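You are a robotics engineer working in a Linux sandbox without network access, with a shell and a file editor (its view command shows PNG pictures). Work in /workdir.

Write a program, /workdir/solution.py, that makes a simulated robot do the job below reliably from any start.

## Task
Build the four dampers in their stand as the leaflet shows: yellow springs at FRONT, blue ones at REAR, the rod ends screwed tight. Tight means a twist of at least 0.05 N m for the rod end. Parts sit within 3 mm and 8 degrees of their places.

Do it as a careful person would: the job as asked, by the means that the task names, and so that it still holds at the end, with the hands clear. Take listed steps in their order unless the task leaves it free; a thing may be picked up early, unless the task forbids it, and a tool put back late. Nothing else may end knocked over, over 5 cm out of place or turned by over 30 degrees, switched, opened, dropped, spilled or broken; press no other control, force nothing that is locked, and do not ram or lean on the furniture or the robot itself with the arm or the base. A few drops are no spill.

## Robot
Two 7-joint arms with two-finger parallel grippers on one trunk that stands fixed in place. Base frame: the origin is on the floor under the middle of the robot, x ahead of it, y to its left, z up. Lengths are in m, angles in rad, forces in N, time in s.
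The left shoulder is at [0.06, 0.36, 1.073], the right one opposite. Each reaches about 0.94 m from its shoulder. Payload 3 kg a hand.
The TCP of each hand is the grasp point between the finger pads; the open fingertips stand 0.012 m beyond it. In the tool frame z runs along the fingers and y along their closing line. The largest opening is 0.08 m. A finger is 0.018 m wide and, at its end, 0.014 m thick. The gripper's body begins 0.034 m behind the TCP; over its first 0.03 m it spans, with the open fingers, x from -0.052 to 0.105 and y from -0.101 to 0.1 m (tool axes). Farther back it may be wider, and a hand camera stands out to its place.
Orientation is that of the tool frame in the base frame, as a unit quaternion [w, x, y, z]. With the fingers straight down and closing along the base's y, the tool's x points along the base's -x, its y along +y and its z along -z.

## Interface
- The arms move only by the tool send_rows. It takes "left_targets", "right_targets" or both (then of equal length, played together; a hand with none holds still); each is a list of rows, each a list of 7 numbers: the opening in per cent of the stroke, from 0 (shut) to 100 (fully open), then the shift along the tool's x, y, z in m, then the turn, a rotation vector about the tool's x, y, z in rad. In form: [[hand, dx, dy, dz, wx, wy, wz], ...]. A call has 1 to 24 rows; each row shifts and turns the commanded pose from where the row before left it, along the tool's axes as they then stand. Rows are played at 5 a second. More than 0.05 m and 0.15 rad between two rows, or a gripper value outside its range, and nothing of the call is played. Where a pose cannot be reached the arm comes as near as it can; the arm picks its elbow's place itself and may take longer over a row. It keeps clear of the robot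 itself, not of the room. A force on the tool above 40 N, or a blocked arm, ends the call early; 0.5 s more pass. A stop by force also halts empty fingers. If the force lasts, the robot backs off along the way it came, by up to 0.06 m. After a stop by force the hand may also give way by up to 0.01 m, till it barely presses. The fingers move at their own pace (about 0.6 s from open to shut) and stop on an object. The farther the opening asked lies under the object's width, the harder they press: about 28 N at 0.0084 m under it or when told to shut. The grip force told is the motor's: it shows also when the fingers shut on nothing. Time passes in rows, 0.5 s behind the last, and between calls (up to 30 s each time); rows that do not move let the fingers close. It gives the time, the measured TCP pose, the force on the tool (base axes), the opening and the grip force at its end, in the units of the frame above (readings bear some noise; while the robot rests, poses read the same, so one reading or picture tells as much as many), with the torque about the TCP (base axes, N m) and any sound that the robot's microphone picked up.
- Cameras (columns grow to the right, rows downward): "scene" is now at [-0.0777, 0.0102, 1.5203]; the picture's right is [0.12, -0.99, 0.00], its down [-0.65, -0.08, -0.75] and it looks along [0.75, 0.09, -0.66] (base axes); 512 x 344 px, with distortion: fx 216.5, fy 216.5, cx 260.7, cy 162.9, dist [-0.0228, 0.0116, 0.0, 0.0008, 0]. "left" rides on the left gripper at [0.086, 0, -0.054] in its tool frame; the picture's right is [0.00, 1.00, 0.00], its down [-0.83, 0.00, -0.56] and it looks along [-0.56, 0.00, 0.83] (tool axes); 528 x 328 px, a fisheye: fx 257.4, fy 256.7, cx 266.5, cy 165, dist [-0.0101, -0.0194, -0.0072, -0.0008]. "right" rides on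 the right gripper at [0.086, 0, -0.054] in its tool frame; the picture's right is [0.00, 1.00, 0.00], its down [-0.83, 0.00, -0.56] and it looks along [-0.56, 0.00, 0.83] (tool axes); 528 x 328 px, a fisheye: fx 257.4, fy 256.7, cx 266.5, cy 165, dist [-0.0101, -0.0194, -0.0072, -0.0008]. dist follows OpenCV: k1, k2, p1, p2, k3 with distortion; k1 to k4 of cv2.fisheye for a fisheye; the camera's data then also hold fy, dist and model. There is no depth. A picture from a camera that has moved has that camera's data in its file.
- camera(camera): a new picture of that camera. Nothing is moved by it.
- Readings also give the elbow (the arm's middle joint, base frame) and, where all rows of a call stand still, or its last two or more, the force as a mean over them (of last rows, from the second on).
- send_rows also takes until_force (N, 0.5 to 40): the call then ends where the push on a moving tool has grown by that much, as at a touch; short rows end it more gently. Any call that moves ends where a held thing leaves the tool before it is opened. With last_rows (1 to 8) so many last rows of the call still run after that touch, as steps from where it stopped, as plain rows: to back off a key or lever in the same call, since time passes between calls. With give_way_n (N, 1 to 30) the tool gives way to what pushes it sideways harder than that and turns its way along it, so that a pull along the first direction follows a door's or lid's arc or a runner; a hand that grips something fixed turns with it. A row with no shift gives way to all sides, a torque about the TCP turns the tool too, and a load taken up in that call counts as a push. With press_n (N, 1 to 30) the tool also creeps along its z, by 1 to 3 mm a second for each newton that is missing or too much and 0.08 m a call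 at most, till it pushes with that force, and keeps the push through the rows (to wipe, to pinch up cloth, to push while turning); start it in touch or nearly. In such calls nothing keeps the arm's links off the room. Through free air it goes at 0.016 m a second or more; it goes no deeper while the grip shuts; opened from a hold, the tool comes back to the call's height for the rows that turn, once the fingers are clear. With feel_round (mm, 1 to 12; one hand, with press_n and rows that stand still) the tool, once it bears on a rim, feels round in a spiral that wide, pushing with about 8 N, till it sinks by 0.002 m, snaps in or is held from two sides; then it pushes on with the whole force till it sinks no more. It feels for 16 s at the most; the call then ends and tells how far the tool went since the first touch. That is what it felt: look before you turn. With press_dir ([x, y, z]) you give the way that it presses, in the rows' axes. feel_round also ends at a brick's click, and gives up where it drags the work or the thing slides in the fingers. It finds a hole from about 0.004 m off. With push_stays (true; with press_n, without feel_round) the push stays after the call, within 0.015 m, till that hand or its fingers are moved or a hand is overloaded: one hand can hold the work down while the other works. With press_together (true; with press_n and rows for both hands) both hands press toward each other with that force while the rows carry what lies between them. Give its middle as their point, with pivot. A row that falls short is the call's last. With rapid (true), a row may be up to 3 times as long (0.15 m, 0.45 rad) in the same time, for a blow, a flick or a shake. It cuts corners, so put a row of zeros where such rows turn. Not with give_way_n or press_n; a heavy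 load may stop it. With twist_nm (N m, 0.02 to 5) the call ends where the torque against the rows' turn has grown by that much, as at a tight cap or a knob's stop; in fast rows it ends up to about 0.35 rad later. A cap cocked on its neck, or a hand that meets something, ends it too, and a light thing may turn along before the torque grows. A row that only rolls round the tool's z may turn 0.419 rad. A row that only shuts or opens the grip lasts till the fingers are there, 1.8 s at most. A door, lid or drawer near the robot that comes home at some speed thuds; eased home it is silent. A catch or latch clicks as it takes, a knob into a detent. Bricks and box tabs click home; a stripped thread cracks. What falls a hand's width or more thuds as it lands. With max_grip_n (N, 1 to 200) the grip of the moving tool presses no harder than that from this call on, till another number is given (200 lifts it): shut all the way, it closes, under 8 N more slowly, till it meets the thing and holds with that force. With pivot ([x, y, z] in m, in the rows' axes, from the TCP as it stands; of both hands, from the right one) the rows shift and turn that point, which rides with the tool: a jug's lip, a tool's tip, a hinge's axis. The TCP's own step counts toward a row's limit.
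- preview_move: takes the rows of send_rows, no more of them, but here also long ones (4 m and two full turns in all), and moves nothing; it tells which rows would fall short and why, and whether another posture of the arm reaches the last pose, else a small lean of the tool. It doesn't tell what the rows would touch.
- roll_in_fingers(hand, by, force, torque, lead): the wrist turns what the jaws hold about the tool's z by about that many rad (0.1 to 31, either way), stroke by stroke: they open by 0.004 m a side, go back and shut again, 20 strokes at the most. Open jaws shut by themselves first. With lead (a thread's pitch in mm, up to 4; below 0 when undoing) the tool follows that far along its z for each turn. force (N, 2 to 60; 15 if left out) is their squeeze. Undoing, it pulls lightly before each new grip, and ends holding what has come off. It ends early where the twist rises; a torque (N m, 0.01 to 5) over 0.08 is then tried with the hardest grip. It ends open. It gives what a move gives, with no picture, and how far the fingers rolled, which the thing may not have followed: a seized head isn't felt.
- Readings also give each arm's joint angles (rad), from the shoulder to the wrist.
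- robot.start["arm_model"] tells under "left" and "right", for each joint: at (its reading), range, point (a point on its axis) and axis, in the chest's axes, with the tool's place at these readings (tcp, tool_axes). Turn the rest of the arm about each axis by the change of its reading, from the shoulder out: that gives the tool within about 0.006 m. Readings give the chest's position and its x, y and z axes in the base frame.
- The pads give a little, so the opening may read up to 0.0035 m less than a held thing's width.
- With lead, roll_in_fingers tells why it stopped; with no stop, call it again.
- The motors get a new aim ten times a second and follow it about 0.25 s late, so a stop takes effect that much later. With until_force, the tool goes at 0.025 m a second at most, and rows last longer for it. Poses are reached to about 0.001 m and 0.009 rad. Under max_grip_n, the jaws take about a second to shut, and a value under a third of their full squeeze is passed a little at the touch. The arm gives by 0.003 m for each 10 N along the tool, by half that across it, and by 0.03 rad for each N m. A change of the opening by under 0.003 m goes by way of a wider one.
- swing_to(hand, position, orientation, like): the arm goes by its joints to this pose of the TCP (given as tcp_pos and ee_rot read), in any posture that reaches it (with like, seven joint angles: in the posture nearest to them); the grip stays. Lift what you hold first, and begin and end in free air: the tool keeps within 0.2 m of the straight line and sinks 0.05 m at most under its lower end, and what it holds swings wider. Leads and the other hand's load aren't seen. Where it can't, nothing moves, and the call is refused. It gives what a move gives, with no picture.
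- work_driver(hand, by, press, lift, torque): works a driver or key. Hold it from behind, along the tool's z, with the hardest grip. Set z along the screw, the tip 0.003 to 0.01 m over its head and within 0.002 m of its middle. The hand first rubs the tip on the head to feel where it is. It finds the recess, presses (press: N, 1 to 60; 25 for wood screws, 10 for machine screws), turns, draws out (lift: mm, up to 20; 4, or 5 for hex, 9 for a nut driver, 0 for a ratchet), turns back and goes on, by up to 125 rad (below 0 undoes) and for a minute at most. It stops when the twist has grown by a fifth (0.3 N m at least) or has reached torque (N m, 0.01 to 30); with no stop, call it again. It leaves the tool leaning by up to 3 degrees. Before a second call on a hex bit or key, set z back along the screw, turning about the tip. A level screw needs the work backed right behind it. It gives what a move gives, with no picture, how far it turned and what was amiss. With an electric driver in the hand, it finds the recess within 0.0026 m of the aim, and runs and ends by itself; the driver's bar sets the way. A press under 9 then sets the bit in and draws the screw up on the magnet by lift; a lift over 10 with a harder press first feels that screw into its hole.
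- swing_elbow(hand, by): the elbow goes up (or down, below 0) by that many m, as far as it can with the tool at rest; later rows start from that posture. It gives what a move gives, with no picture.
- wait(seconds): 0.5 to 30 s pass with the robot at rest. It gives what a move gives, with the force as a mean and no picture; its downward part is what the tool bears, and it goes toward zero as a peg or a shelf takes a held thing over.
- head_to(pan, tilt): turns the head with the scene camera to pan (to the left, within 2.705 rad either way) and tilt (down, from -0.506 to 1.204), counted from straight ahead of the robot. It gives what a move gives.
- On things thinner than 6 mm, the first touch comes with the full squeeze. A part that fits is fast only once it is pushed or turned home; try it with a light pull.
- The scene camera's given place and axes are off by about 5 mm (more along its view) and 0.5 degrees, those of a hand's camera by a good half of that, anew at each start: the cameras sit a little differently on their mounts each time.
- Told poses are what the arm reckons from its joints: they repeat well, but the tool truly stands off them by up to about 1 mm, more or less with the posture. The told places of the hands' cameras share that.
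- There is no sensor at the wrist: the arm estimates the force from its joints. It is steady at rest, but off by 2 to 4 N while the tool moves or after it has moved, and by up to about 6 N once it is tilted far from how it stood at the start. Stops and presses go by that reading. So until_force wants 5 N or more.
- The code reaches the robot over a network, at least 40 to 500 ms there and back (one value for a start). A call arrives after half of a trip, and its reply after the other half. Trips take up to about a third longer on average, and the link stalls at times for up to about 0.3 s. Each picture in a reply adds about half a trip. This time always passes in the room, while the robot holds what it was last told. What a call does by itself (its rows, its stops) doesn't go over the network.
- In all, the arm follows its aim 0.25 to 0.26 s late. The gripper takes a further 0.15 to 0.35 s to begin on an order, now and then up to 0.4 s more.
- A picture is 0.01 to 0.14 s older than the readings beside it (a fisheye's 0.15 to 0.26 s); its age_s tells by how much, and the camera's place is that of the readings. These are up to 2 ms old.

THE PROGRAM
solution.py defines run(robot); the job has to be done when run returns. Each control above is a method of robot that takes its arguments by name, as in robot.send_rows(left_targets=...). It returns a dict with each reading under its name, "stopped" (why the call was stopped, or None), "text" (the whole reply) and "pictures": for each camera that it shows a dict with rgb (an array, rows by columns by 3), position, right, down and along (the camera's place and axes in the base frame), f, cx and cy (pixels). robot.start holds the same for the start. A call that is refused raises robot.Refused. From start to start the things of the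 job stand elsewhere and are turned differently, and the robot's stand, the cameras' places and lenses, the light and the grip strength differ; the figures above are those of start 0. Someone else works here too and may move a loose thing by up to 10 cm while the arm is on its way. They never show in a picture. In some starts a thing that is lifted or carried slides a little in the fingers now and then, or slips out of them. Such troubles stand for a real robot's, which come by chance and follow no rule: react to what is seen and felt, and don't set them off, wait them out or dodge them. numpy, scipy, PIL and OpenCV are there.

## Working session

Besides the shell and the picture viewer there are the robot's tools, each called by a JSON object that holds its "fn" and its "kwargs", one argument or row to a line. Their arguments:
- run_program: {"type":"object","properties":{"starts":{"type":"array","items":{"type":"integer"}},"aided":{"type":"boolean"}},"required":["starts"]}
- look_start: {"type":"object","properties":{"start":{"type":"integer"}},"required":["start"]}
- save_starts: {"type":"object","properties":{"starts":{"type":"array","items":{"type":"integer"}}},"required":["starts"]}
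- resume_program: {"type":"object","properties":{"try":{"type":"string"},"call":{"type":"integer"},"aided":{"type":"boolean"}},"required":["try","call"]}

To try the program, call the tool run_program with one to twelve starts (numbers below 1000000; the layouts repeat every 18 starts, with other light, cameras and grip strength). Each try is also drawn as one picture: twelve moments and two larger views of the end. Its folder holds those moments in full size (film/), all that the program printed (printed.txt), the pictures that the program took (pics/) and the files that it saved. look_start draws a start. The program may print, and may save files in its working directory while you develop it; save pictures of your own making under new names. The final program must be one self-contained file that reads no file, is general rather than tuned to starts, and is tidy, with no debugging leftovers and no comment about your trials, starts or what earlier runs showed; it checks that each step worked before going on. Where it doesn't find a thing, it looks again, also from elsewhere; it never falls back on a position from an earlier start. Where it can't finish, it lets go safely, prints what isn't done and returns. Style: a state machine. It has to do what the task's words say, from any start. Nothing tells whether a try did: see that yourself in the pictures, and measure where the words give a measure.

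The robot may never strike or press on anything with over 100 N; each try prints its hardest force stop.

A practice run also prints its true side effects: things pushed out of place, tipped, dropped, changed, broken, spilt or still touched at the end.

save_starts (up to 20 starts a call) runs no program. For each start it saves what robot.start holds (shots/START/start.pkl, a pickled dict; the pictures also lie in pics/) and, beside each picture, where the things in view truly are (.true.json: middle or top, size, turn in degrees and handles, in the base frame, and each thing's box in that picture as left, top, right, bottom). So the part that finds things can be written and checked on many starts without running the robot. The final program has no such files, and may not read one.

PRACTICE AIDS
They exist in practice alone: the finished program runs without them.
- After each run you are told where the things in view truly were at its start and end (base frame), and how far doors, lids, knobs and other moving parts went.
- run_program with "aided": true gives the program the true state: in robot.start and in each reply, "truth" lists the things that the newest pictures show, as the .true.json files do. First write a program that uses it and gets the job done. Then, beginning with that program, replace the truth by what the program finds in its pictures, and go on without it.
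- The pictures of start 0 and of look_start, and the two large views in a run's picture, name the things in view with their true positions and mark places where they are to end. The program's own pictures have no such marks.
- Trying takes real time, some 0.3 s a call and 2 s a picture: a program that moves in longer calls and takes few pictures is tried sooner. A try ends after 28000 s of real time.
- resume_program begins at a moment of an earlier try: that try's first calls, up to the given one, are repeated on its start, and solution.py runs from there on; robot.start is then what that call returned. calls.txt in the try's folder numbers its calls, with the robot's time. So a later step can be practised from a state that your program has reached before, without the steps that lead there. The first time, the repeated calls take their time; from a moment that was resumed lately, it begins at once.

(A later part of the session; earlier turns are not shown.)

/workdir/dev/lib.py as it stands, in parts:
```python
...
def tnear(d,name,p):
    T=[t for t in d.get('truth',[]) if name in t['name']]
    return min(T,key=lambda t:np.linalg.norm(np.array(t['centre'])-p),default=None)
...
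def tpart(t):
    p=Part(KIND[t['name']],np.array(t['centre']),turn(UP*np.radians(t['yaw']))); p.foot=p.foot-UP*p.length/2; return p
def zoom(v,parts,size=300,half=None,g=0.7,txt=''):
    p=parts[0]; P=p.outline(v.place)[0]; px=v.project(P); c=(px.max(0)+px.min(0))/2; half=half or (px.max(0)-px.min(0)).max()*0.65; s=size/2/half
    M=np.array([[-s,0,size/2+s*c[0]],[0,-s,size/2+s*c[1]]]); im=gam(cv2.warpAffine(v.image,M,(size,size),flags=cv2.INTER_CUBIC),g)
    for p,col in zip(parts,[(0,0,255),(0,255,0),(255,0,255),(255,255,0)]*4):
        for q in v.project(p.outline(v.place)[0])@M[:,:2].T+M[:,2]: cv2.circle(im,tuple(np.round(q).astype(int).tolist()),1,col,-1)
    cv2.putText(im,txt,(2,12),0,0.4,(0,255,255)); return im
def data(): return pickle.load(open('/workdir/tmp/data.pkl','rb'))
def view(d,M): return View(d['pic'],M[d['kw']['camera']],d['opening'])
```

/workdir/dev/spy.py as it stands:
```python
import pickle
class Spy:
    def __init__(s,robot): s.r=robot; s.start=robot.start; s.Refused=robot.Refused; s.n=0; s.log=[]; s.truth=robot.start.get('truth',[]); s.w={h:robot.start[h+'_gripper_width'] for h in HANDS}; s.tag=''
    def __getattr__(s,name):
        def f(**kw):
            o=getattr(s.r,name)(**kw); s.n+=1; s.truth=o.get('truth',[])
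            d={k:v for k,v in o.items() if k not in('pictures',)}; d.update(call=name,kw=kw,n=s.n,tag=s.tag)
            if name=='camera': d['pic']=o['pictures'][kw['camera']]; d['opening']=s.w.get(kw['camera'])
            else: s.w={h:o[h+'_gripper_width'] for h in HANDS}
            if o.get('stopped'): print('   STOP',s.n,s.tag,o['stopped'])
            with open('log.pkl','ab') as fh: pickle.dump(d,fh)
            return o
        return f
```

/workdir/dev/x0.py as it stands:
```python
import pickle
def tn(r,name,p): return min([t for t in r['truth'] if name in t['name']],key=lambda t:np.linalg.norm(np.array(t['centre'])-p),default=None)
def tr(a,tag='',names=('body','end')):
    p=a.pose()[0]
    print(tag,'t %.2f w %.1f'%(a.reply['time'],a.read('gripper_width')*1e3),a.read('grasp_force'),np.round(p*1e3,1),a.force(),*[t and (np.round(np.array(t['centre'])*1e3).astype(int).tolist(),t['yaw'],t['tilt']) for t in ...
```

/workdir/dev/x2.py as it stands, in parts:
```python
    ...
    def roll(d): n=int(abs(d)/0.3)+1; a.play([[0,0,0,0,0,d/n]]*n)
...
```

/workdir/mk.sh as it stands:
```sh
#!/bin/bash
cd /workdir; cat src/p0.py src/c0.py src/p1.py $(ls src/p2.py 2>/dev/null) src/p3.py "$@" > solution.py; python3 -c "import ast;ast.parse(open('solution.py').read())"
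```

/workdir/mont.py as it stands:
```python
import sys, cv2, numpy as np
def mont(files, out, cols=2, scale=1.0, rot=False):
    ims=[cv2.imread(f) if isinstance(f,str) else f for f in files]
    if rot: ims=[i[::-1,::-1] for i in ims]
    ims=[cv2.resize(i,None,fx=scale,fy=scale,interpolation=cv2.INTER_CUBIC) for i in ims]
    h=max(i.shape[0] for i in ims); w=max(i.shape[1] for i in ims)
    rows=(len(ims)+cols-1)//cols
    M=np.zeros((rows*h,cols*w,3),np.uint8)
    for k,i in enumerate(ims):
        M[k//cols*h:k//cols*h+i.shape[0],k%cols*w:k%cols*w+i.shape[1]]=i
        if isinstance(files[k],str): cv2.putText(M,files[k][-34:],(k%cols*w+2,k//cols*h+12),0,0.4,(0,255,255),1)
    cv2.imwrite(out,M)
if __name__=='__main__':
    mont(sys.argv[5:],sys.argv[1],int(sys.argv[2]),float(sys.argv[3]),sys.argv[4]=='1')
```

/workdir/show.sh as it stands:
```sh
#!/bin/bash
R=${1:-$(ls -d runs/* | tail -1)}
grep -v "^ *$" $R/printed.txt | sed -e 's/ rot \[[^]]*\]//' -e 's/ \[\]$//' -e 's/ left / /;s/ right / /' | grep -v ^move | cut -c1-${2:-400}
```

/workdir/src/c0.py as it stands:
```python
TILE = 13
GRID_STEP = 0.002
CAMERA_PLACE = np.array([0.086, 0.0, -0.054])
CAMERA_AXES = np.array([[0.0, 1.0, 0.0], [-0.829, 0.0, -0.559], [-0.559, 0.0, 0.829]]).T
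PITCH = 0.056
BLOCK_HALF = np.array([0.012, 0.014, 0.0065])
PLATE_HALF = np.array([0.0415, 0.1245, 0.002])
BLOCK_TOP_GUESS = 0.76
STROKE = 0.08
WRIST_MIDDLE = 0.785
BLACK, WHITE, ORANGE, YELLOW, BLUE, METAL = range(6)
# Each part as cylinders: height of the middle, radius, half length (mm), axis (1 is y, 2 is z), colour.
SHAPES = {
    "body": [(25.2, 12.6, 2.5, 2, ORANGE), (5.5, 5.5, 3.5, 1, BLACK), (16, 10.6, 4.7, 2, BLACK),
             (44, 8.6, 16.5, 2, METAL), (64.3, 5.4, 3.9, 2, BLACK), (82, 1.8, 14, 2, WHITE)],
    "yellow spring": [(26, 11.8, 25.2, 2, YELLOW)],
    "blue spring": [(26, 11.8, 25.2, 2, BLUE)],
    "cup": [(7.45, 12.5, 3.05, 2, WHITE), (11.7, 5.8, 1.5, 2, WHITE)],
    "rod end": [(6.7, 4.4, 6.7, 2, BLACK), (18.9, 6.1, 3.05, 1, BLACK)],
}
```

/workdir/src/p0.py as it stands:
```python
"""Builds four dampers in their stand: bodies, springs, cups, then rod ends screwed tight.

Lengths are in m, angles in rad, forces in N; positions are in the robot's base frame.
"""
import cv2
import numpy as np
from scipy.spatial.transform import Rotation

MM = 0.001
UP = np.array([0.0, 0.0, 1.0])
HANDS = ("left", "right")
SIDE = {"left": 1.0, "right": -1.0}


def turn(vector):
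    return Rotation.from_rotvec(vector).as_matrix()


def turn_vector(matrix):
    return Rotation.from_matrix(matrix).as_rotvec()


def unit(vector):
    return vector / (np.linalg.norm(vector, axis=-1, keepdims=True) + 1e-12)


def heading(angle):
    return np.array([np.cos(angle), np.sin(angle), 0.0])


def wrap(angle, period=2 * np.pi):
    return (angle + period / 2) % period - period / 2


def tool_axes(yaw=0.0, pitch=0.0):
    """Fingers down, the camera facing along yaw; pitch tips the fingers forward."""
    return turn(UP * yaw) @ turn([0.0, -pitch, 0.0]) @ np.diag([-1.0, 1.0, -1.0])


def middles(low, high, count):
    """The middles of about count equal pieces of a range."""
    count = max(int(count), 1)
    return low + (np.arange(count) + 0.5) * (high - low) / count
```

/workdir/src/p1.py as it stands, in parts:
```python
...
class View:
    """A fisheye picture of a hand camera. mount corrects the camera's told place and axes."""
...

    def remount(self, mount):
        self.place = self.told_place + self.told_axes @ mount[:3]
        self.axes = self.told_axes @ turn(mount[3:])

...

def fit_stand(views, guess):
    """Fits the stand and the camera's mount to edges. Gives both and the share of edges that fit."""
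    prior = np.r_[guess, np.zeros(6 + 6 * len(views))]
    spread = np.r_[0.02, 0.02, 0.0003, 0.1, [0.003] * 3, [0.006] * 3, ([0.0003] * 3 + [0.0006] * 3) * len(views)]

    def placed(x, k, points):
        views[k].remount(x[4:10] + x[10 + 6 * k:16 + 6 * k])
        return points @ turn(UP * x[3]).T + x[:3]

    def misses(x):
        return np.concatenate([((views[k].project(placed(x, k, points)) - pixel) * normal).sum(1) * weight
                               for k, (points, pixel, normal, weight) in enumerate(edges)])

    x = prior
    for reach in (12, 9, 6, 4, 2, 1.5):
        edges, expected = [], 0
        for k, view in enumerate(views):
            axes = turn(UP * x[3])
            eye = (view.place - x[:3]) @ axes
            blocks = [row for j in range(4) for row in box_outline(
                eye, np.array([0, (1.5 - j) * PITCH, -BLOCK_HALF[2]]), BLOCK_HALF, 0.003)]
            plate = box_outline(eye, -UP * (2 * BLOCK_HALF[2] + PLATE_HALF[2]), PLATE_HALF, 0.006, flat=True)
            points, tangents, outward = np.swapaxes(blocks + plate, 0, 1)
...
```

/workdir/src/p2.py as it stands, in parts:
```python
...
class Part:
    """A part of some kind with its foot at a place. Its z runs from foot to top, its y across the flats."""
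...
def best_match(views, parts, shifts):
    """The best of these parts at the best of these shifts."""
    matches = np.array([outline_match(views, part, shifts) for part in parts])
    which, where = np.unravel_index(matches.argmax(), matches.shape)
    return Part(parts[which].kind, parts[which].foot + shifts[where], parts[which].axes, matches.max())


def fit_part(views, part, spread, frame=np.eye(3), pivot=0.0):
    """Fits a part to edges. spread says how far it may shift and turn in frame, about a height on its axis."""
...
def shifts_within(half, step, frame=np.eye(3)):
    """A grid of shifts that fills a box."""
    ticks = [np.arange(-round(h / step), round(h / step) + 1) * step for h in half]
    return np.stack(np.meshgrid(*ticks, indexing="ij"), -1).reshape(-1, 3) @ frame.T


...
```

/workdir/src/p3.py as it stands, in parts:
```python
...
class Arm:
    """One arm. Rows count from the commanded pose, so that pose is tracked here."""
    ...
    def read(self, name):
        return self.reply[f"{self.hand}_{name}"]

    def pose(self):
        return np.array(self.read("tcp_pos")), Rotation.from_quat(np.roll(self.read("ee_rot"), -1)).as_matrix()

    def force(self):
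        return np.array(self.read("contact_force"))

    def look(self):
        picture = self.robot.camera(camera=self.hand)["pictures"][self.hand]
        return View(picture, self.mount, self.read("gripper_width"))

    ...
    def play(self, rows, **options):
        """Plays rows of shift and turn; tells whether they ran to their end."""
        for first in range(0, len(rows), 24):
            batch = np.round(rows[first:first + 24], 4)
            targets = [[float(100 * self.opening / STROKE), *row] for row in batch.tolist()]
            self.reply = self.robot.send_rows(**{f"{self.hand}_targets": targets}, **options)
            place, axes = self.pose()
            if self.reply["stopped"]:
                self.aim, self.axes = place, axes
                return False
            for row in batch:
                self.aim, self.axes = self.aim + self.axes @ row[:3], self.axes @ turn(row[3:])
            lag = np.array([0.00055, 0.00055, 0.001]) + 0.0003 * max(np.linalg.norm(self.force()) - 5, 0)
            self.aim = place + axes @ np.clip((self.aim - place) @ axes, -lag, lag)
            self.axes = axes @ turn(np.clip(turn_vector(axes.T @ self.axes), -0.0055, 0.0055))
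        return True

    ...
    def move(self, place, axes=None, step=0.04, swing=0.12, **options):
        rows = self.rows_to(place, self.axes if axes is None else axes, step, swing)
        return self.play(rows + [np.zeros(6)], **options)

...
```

View /workdir/tmp/a.png

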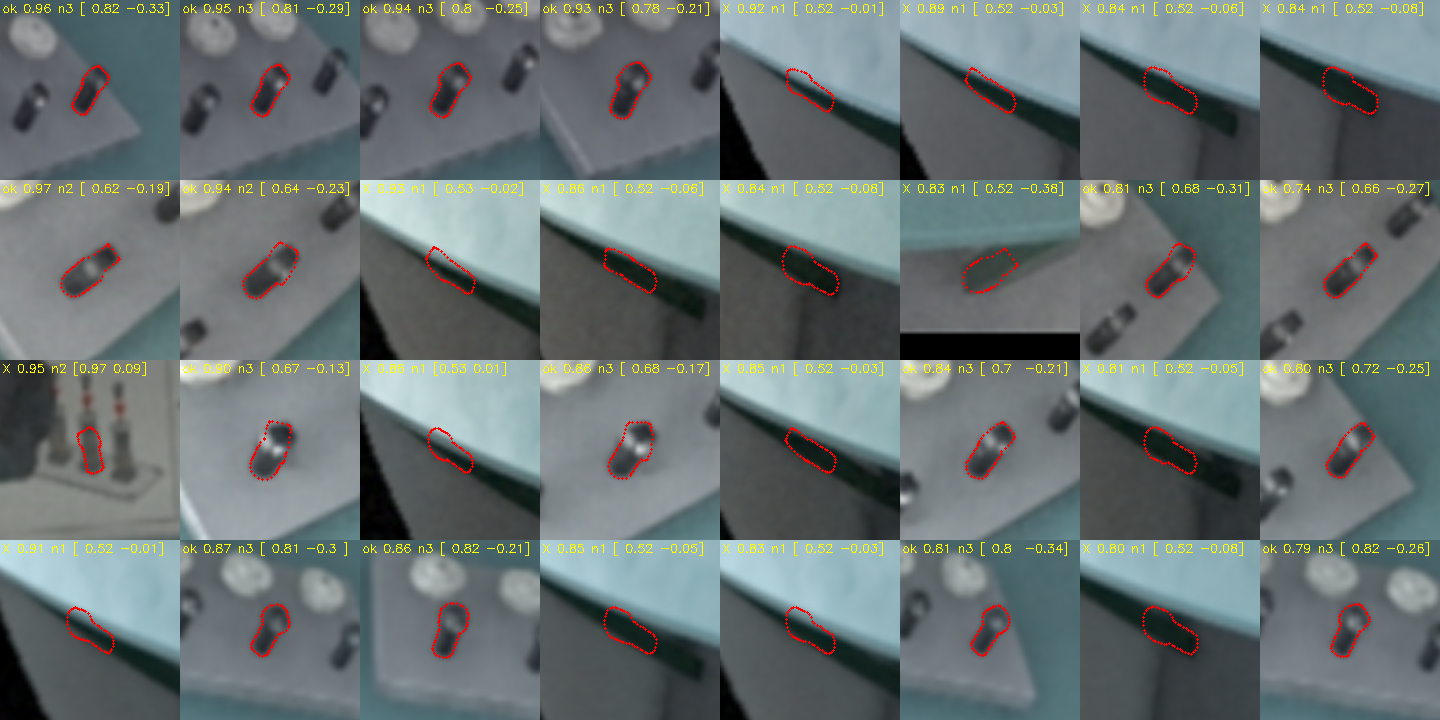

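```bash
cd /workdir && python3 - <<'E'
s=open('src/p1.py').read()
s=s.replace('def fit_stand(views, guess):','def fit_stand(views, guess, spread):')
s=s.replace('''    prior = np.r_[guess, np.zeros(6 + 6 * len(views))]
    spread = np.r_[0.02, 0.02, 0.0003, 0.1, [0.003] * 3, [0.006] * 3, ([0.0003] * 3 + [0.0006] * 3) * len(views)]
''','''    prior = np.r_[guess, views[0].mount, np.zeros(6 * len(views))]
    reaches = (12, 9, 6, 4, 2, 1.5) if spread[0] > 0.005 else (4, 2, 1.5)
    spread = np.r_[spread, np.tile(np.array(spread[4:]) / 10, len(views))]
''').replace('for reach in (12, 9, 6, 4, 2, 1.5):','for reach in reaches:').replace('''    def remount(self, mount):
''','''    def remount(self, mount):
        self.mount = mount
''')
open('src/p1.py','w').write(s)
s=open('src/c0.py').read(); open('src/c0.py','w').write('''STAND_AND_MOUNT = [0.02, 0.02, 0.0003, 0.1] + [0.003] * 3 + [0.006] * 3
STAND_ONLY = [0.002, 0.002, 0.0003, 0.005] + [0.00001] * 6
'''+s)
E
cat > dev/v6.py <<'E'
exec(open('/workdir/dev/lib.py').read())
D=data(); NM={'spring':'damper spring'}; ims=[]; H={}
for r,(P,M) in D.items():
    if r[:3]=='024' and r[-1] in '12': continue
    for h in HANDS:
        S,_,q=fit_stand([View(d['pic'],np.zeros(6),d['opening']) for d in P if d['tag']=='stand' and d['kw']['camera']==h],np.array([0.765,0.035,0.76,0]),STAND_AND_MOUNT); E=[]
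        for d in P:
            if d['tag'].startswith('above') and d['kw']['camera']==h:
                v=view(d,M); s,_,q=fit_stand([v],S,STAND_ONLY); _,kind,k=d['tag'].split(); k=int(k)
                f=lambda s:s[:3]+(1.5-k)*PITCH*heading(s[3]+np.pi/2); E.append(np.r_[(f(s)-f(S))*1e3,q])
                tcp=np.array(d['last'][h+'_tcp_pos']); R=Rotation.from_quat(np.roll(d['last'][h+'_ee_rot'],-1)).as_matrix()
                t=tnear(d,NM.get(kind,kind),tcp); p=tpart(t)
                if np.linalg.norm(t['centre']-tcp)>0.04: continue
                F=turn(UP*np.arctan2(-R[0,1],R[1,1]))
                g=best_match([v],[Part(n,p.foot,p.axes) for n in ([p.kind] if kind!='spring' else ['yellow spring','blue spring'])],shifts_within((0.002,0.001,0),0.0005,F))
                g=fit_part([v],g,np.array([0.0015,0.001,0.0003,0.02,0.06,0.05]),F,(tcp-p.foot)[2])
                e=np.r_[(g.at(g.length/2)-t['centre'])@F*1e3,(g.at((tcp-p.foot)[2])-tcp)@F[:,1]*1e3,np.degrees(g.axes[:,2]@F)[:2],t['tilt'],g.match]; H.setdefault(kind,[]).append(e)
                if g.match<0.55 or abs(e[0])>2 or abs(np.hypot(*e[4:6])-t['tilt'])>2.5: ims.append(zoom(v,[g],250,txt=str(np.round(e[[0,4,5,6,7]],1))))
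        E=np.array(E); print(r,h,E.mean(0),E.std(0),E[:,3].min().round(2))
for k,E in H.items(): E=np.array(E); print(k,E.mean(0),E.std(0),E[:,-1].min().round(2))
print(len(ims)); mont(ims[::max(1,len(ims)//18)][:18],'tmp/a.png',6)
E
time python3 dev/v6.py
```

```text
022_start1 left [0.05 0.01 0.14 0.76] [0.2  0.11 0.09 0.09] 0.65
022_start1 right [-0.21 -0.21  0.05  0.73] [0.2  0.12 0.16 0.03] 0.69
022_start2 left [-0.31 -0.02 -0.14  0.7 ] [0.33 0.28 0.4  0.06] 0.61
022_start2 right [0.06 0.33 0.2  0.65] [0.4  0.33 0.17 0.02] 0.61
023_start3 left [-0.05  0.17 -0.12  0.78] [0.15 0.12 0.09 0.08] 0.66
023_start3 right [ 0.01 -0.    0.34  0.68] [0.21 0.13 0.09 0.04] 0.59
023_start4 left [-0.18 -0.03  0.05  0.65] [0.2  0.12 0.13 0.07] 0.58
023_start4 right [-0.    0.12  0.01  0.68] [0.13 0.1  0.08 0.03] 0.64
023_start5 left [0.25 0.28 0.39 0.67] [0.18 0.31 0.16 0.09] 0.56
023_start5 right [-0.05  0.28  0.01  0.75] [0.16 0.12 0.19 0.02] 0.72
023_start6 left [-0.2   0.02  0.09  0.71] [0.29 0.04 0.21 0.08] 0.6
023_start6 right [-0.07 -0.06 -0.    0.74] [0.26 0.14 0.24 0.03] 0.69
023_start7 left [0.14 0.42 0.06 0.7 ] [0.21 0.11 0.1  0.07] 0.6
023_start7 right [-0.07 -0.24  0.09  0.68] [0.22 0.32 0.15 0.05] 0.6
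023_start8 left [-0.8  -0.05  0.29  0.72] [0.27 0.32 0.14 0.06] 0.64
023_start8 right [ 0.16 -0.21  0.64  0.64] [0.11 0.23 0.09 0.03] 0.59
024_start9 left [-0.22  0.06 -0.1   0.73] [0.21 0.4  0.32 0.08] 0.64
024_start9 right [ 0.27 -0.32  0.09  0.69] [0.2  0.18 0.22 0.03] 0.63
body [ 0.37 -0.1   0.01 -0.06  0.85 -0.04  1.06  0.68] [0.91 0.63 0.08 0.72 0.69 0.9  0.66 0.07] 0.45
spring [-0.27  0.51 -0.18  0.7  -1.43  0.41  0.21  0.96] [0.98 0.56 0.14 0.56 1.21 0.41 0.4  0.06] 0.75
cup [-0.17  0.27  0.01  0.33  0.16  0.04  1.03  0.28] [1.44 0.66 0.11 0.6  2.54 0.29 1.04 0.18] -0.0
end [ 0.87  0.06  0.06 -0.03  0.56  0.01  1.5   0.62] [0.94 0.73 0.04 0.54 0.88 0.36 1.5  0.09] 0.4
62
real	0m12.296s
user	0m17.520s
sys	0m0.567s
```

View /workdir/tmp/a.png

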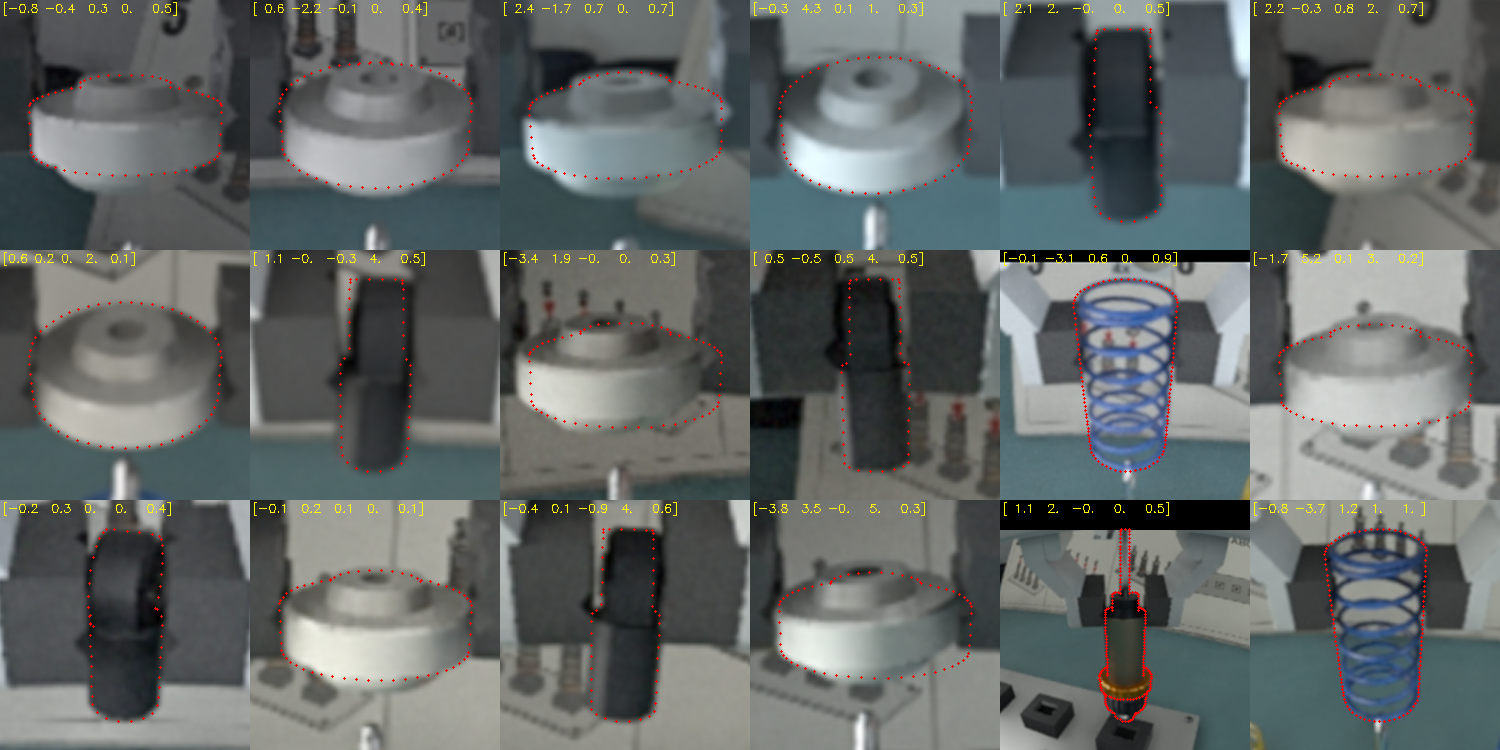

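```bash
cd /workdir && python3 - <<'E'
s=open('src/p3.py').read()
a=s.index("            lag = np.array"); b=s.index("        return True")
s=s[:a]+s[b:]
open('src/p3.py','w').write(s)
E
cat > dev/x3.py <<'E'
def run(robot):
    robot=Spy(robot); a=Arm(robot,'right'); end=a.opening<0.015; a.opening=0.004 if end else 0.019; nm='end' if end else 'cup'
    a.look(); a.play([np.zeros(6)]); tr(a,'',('body',nm)); P=a.aim-UP*0.006; depth=0.007 if end else 0.0058
    for ax in (0,1,0):
        o=[]
        for d in (0,0.5,-0.5,1,-1,1.5,-1.5,2,-2,3,-3):
            Q=P+np.eye(3)[ax]*d*MM; a.move(Q); p0=a.pose()[0]; a.move(Q-UP*depth,step=0.002); p=a.pose()[0]; e=tn(a.reply,nm,p)
            o.append('(%.1f,%.1f) lag %.1f F %.0f tilt %d/%d'%(*((p0-P)[:2]*1e3),(p-a.aim)[2]*1e3,a.force()[2],e['tilt'],tn(a.reply,'body',p)['tilt'])); a.move(Q,step=0.002)
        print('; '.join(o)); tr(a,'',('body',nm))
    if not end:
        a.move(P); o=[]
        for z in np.arange(2,27,2): a.move(P-UP*z*MM,step=0.002); p=a.pose()[0]; o.append('%d: lag %.1f z %d'%(z,(p-a.aim)[2]*1e3,1e3*tn(a.reply,nm,p)['centre'][2]+.5))
        print(o)
    print(' '*3000)
E
./mk.sh dev/spy.py dev/x0.py dev/x3.py
```

```text
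(no output)
```

{"fn": "resume_program", "kwargs": {
  "try": "023_start3",
  "call": 284,
  "aided": true
}}

```text
start 3: the program ran to its end; ended at 567 s after 101 calls; force stops 0; side effects: sk end2 is still touched; picture: runs/032_start3/film.png
truly, at the start (base frame, m): damper body middle [0.811, 0.395, 0.793], turned -107.0 degrees; damper spring middle [0.684, 0.266, 0.778], turned -86.0 degrees; spring cup middle [0.72, -0.173, 0.758], turned -108.0 degrees; damper body middle [0.798, 0.353, 0.793], turned -107.0 degrees; damper spring middle [0.69, 0.178, 0.778], turned -86.0 degrees; spring cup middle [0.707, -0.215, 0.758], turned -108.0 degrees; damper body middle [0.785, 0.311, 0.793], turned -107.0 degrees; damper spring middle [0.693, 0.134, 0.778], turned -86.0 degrees; spring cup middle [0.693, -0.257, 0.758], turned -108.0 degrees; damper body middle [0.771, 0.269, 0.793], turned -107.0 degrees; damper spring middle [0.687, 0.222, 0.778], turned -86.0 degrees; spring cup middle [0.679, -0.298, 0.758], turned -108.0 degrees; rod end middle [0.679, -0.159, 0.765], turned -108.0 degrees; rod end middle [0.665, -0.201, 0.765], turned -108.0 degrees; rod end middle [0.651, -0.243, 0.765], turned -108.0 degrees; rod end middle [0.637, -0.284, 0.765], turned -108.0 degrees
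truly, at the end (base frame, m): damper body middle [0.765, -0.049, 0.797], turned -91.0 degrees; damper spring middle [0.765, 0.062, 0.804], turned -51.0 degrees; spring cup middle [0.765, 0.118, 0.832], turned -98.0 degrees; damper body middle [0.765, 0.062, 0.797], turned -90.0 degrees; damper spring middle [0.765, 0.118, 0.804], turned -50.0 degrees; spring cup middle [0.765, 0.063, 0.832], turned -130.0 degrees; damper body middle [0.765, 0.118, 0.797], turned -90.0 degrees; damper spring middle [0.764, -0.049, 0.804], turned -100.0 degrees; spring cup middle [0.762, 0.007, 0.838], turned -124.0 degrees; damper body middle [0.763, 0.007, 0.803], turned -90.0 degrees; damper spring middle [0.763, 0.006, 0.809], turned -86.0 degrees; spring cup middle [0.765, -0.049, 0.832], turned -110.0 degrees; rod end middle [0.765, 0.118, 0.856], turned -160.0 degrees; rod end middle [0.765, 0.062, 0.856], turned 180.0 degrees; rod end middle [0.762, 0.007, 0.861], turned -179.0 degrees; rod end middle [0.637, -0.284, 0.765], turned -108.0 degrees
```

{"fn": "resume_program", "kwargs": {
  "try": "023_start3",
  "call": 216,
  "aided": true
}}

```text
start 3: the program ran to its end; ended at 476 s after 115 calls; force stops 0; side effects: sk cup2 is still touched; picture: runs/033_start3/film.png
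truly, at the start (base frame, m): damper body middle [0.811, 0.395, 0.793], turned -107.0 degrees; damper spring middle [0.684, 0.266, 0.778], turned -86.0 degrees; spring cup middle [0.72, -0.173, 0.758], turned -108.0 degrees; damper body middle [0.798, 0.353, 0.793], turned -107.0 degrees; damper spring middle [0.69, 0.178, 0.778], turned -86.0 degrees; spring cup middle [0.707, -0.215, 0.758], turned -108.0 degrees; damper body middle [0.785, 0.311, 0.793], turned -107.0 degrees; damper spring middle [0.693, 0.134, 0.778], turned -86.0 degrees; spring cup middle [0.693, -0.257, 0.758], turned -108.0 degrees; damper body middle [0.771, 0.269, 0.793], turned -107.0 degrees; damper spring middle [0.687, 0.222, 0.778], turned -86.0 degrees; spring cup middle [0.679, -0.298, 0.758], turned -108.0 degrees; rod end middle [0.679, -0.159, 0.765], turned -108.0 degrees; rod end middle [0.665, -0.201, 0.765], turned -108.0 degrees; rod end middle [0.651, -0.243, 0.765], turned -108.0 degrees; rod end middle [0.637, -0.284, 0.765], turned -108.0 degrees
truly, at the end (base frame, m): damper body middle [0.765, -0.049, 0.797], turned -91.0 degrees; damper spring middle [0.764, 0.063, 0.804], turned -51.0 degrees; spring cup middle [0.765, 0.119, 0.832], turned -99.0 degrees; damper body middle [0.765, 0.063, 0.797], turned -90.0 degrees; damper spring middle [0.765, 0.119, 0.804], turned -51.0 degrees; spring cup middle [0.764, 0.063, 0.832], turned -130.0 degrees; damper body middle [0.765, 0.119, 0.797], turned -91.0 degrees; damper spring middle [0.764, -0.049, 0.804], turned -100.0 degrees; spring cup middle [0.765, 0.008, 0.833], turned -129.0 degrees; damper body middle [0.765, 0.007, 0.798], turned -90.0 degrees; damper spring middle [0.765, 0.007, 0.804], turned -90.0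 degrees; spring cup middle [0.679, -0.298, 0.758], turned -108.0 degrees; rod end middle [0.679, -0.159, 0.765], turned -108.0 degrees; rod end middle [0.665, -0.201, 0.765], turned -108.0 degrees; rod end middle [0.651, -0.243, 0.765], turned -108.0 degrees; rod end middle [0.637, -0.284, 0.765], turned -108.0 degrees
```

```bash
cd /workdir && for r in $(ls -d runs/* | tail -2); do ./show.sh $r 900; done
```

```text
 t 419.40 w 8.9 12.7 [764.9   6.6 877. ] [-0.1  1.2 -0.8] ([765, 7, 797], -90.0, 0) ([765, 7, 869], -180.0, 4) 
(-0.2,0.0) lag 0.5 F -1 tilt 1/1; (0.2,0.3) lag 0.4 F 0 tilt 1/0; (-0.5,0.1) lag 0.6 F 0 tilt 1/0; (0.9,0.3) lag 0.6 F -0 tilt 1/1; (-0.8,0.1) lag 0.4 F 1 tilt 0/0; (1.4,0.0) lag 0.6 F 0 tilt 1/1; (-1.5,-0.1) lag 0.6 F -0 tilt 0/1; (1.5,-0.2) lag 0.5 F 0 tilt 1/1; (-1.9,0.0) lag 0.7 F 1 tilt 1/1; (2.3,-0.2) lag 0.6 F 0 tilt 2/2; (-3.2,-0.3) lag 0.7 F 1 tilt 1/1
 t 468.20 w 8.9 12.2 [761.8   6.4 871.1] [-1.2  1.5 -2. ] ([763, 7, 804], -90.0, 1) ([762, 7, 862], -179.0, 1) 
(-0.3,0.0) lag 0.6 F 1 tilt 0/0; (-0.2,0.9) lag 0.3 F -0 tilt 0/0; (0.1,-0.3) lag 0.4 F -1 tilt 0/0; (-0.1,1.0) lag 0.6 F -0 tilt 0/0; (0.0,-1.3) lag 0.6 F 0 tilt 0/0; (-0.4,1.4) lag 0.5 F -0 tilt 0/0; (-0.1,-1.5) lag 0.8 F -0 tilt 0/0; (-0.2,1.8) lag 0.7 F 0 tilt 1/1; (0.2,-1.9) lag 0.8 F 0 tilt 1/1; (0.2,3.1) lag 1.1 F 1 tilt 1/1; (-0.1,-2.6) lag 1.3 F 2 tilt 1/1
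 t 517.30 w 8.9 11.8 [764.6   3.1 871.1] [-0.6  0.7 -1.5] ([765, 5, 803], -90.0, 2) ([765, 4, 862], -179.0, 1) 
(-0.5,-0.6) lag 1.3 F 2 tilt 0/0; (0.3,-0.1) lag 1.1 F 2 tilt 0/0; (-0.1,-0.1) lag 1.1 F 2 tilt 0/0; (1.4,-0.1) lag 1.3 F 1 tilt 0/1; (-1.0,-0.2) lag 1.1 F 1 tilt 0/0; (1.0,0.0) lag 1.1 F 2 tilt 0/0; (-1.6,0.3) lag 1.3 F 2 tilt 0/0; (2.0,0.1) lag 1.4 F 3 tilt 1/1; (-2.0,0.2) lag 1.3 F 2 tilt 1/1; (2.5,0.2) lag 1.3 F 0 tilt 2/2; (-3.2,0.0) lag 1.4 F 1 tilt 1/1
 t 566.60 w 8.9 12.3 [761.4   6.6 870.6] [-0.2  1.  -1.5] ([763, 7, 803], -90.0, 2) ([762, 7, 861], -179.0, 2) 
 t 325.30 w 24.3 12.6 [765.6   6.6 868.8] [-0.7  1.4  0.4] ([765, 7, 797], -90.0, 0) ([765, 7, 862], -129.0, 1) 
(0.1,-0.1) lag 0.3 F -1 tilt 1/0; (1.6,0.1) lag 0.3 F -1 tilt 1/0; (-0.1,0.2) lag 0.2 F -0 tilt 1/0; (2.1,0.2) lag 0.3 F 0 tilt 1/0; (-0.6,0.3) lag 0.6 F 0 tilt 1/0; (2.1,0.4) lag 0.4 F 0 tilt 1/0; (-1.3,-0.4) lag 0.4 F -1 tilt 1/0; (2.2,0.0) lag 0.1 F -1 tilt 1/0; (-1.6,-0.1) lag 0.4 F -0 tilt 1/1; (3.2,-0.1) lag 0.5 F 0 tilt 1/1; (-2.9,0.0) lag 2.3 F 2 tilt 1/0
 t 370.20 w 24.3 12.2 [762.6   7.  863.1] [-1.  0. -1.] ([765, 7, 797], -90.0, 0) ([762, 7, 856], -129.0, 1) 
(0.8,0.4) lag 0.5 F -1 tilt 1/0; (0.8,0.3) lag 0.2 F -1 tilt 1/0; (0.8,-0.5) lag 0.1 F -0 tilt 1/0; (0.6,0.6) lag 0.4 F -0 tilt 1/0; (0.4,-0.7) lag -0.5 F 0 tilt 1/0; (0.2,1.9) lag 0.4 F -1 tilt 1/1; (0.2,-1.2) lag -0.2 F -1 tilt 1/0; (0.0,2.1) lag -0.0 F -0 tilt 1/1; (0.5,-2.3) lag 0.1 F -0 tilt 1/1; (0.4,2.7) lag 2.3 F 2 tilt 1/0; (0.0,-3.0) lag -0.0 F -1 tilt 1/1
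 t 414.50 w 24.3 12.6 [765.4   3.7 862.5] [-0.3  1.3 -1.5] ([765, 7, 797], -90.0, 0) ([765, 4, 856], -129.0, 1) 
(0.2,-0.1) lag 0.7 F -0 tilt 1/0; (1.3,0.0) lag 0.2 F -0 tilt 1/0; (-0.3,0.2) lag 0.1 F 0 tilt 1/0; (1.8,0.1) lag -0.0 F -1 tilt 1/0; (-0.4,0.3) lag 0.8 F -0 tilt 1/0; (1.9,0.5) lag 0.4 F -2 tilt 1/0; (-1.4,-0.3) lag -0.1 F -1 tilt 1/0; (2.1,-0.3) lag 0.5 F -2 tilt 1/0; (-1.9,0.2) lag -0.1 F -2 tilt 1/1; (2.7,0.5) lag 2.6 F 2 tilt 1/0; (-2.8,0.1) lag 2.6 F 2 tilt 1/0
 t 458.90 w 24.3 12.2 [762.8   6.9 862.5] [-1.1 -0.1 -1.1] ([765, 7, 797], -90.0, 0) ([762, 7, 856], -129.0, 1) 
['2: lag -0.2 z 853', '4: lag 0.8 z 852', '6: lag 0.5 z 850', '8: lag 0.4 z 848', '10: lag 0.2 z 846', '12: lag -0.1 z 844', '14: lag 0.6 z 842', '16: lag 0.5 z 840', '18: lag 0.6 z 838', '20: lag 0.6 z 836', '22: lag 0.4 z 834', '24: lag 0.9 z 833', '26: lag 2.9 z 833']
```

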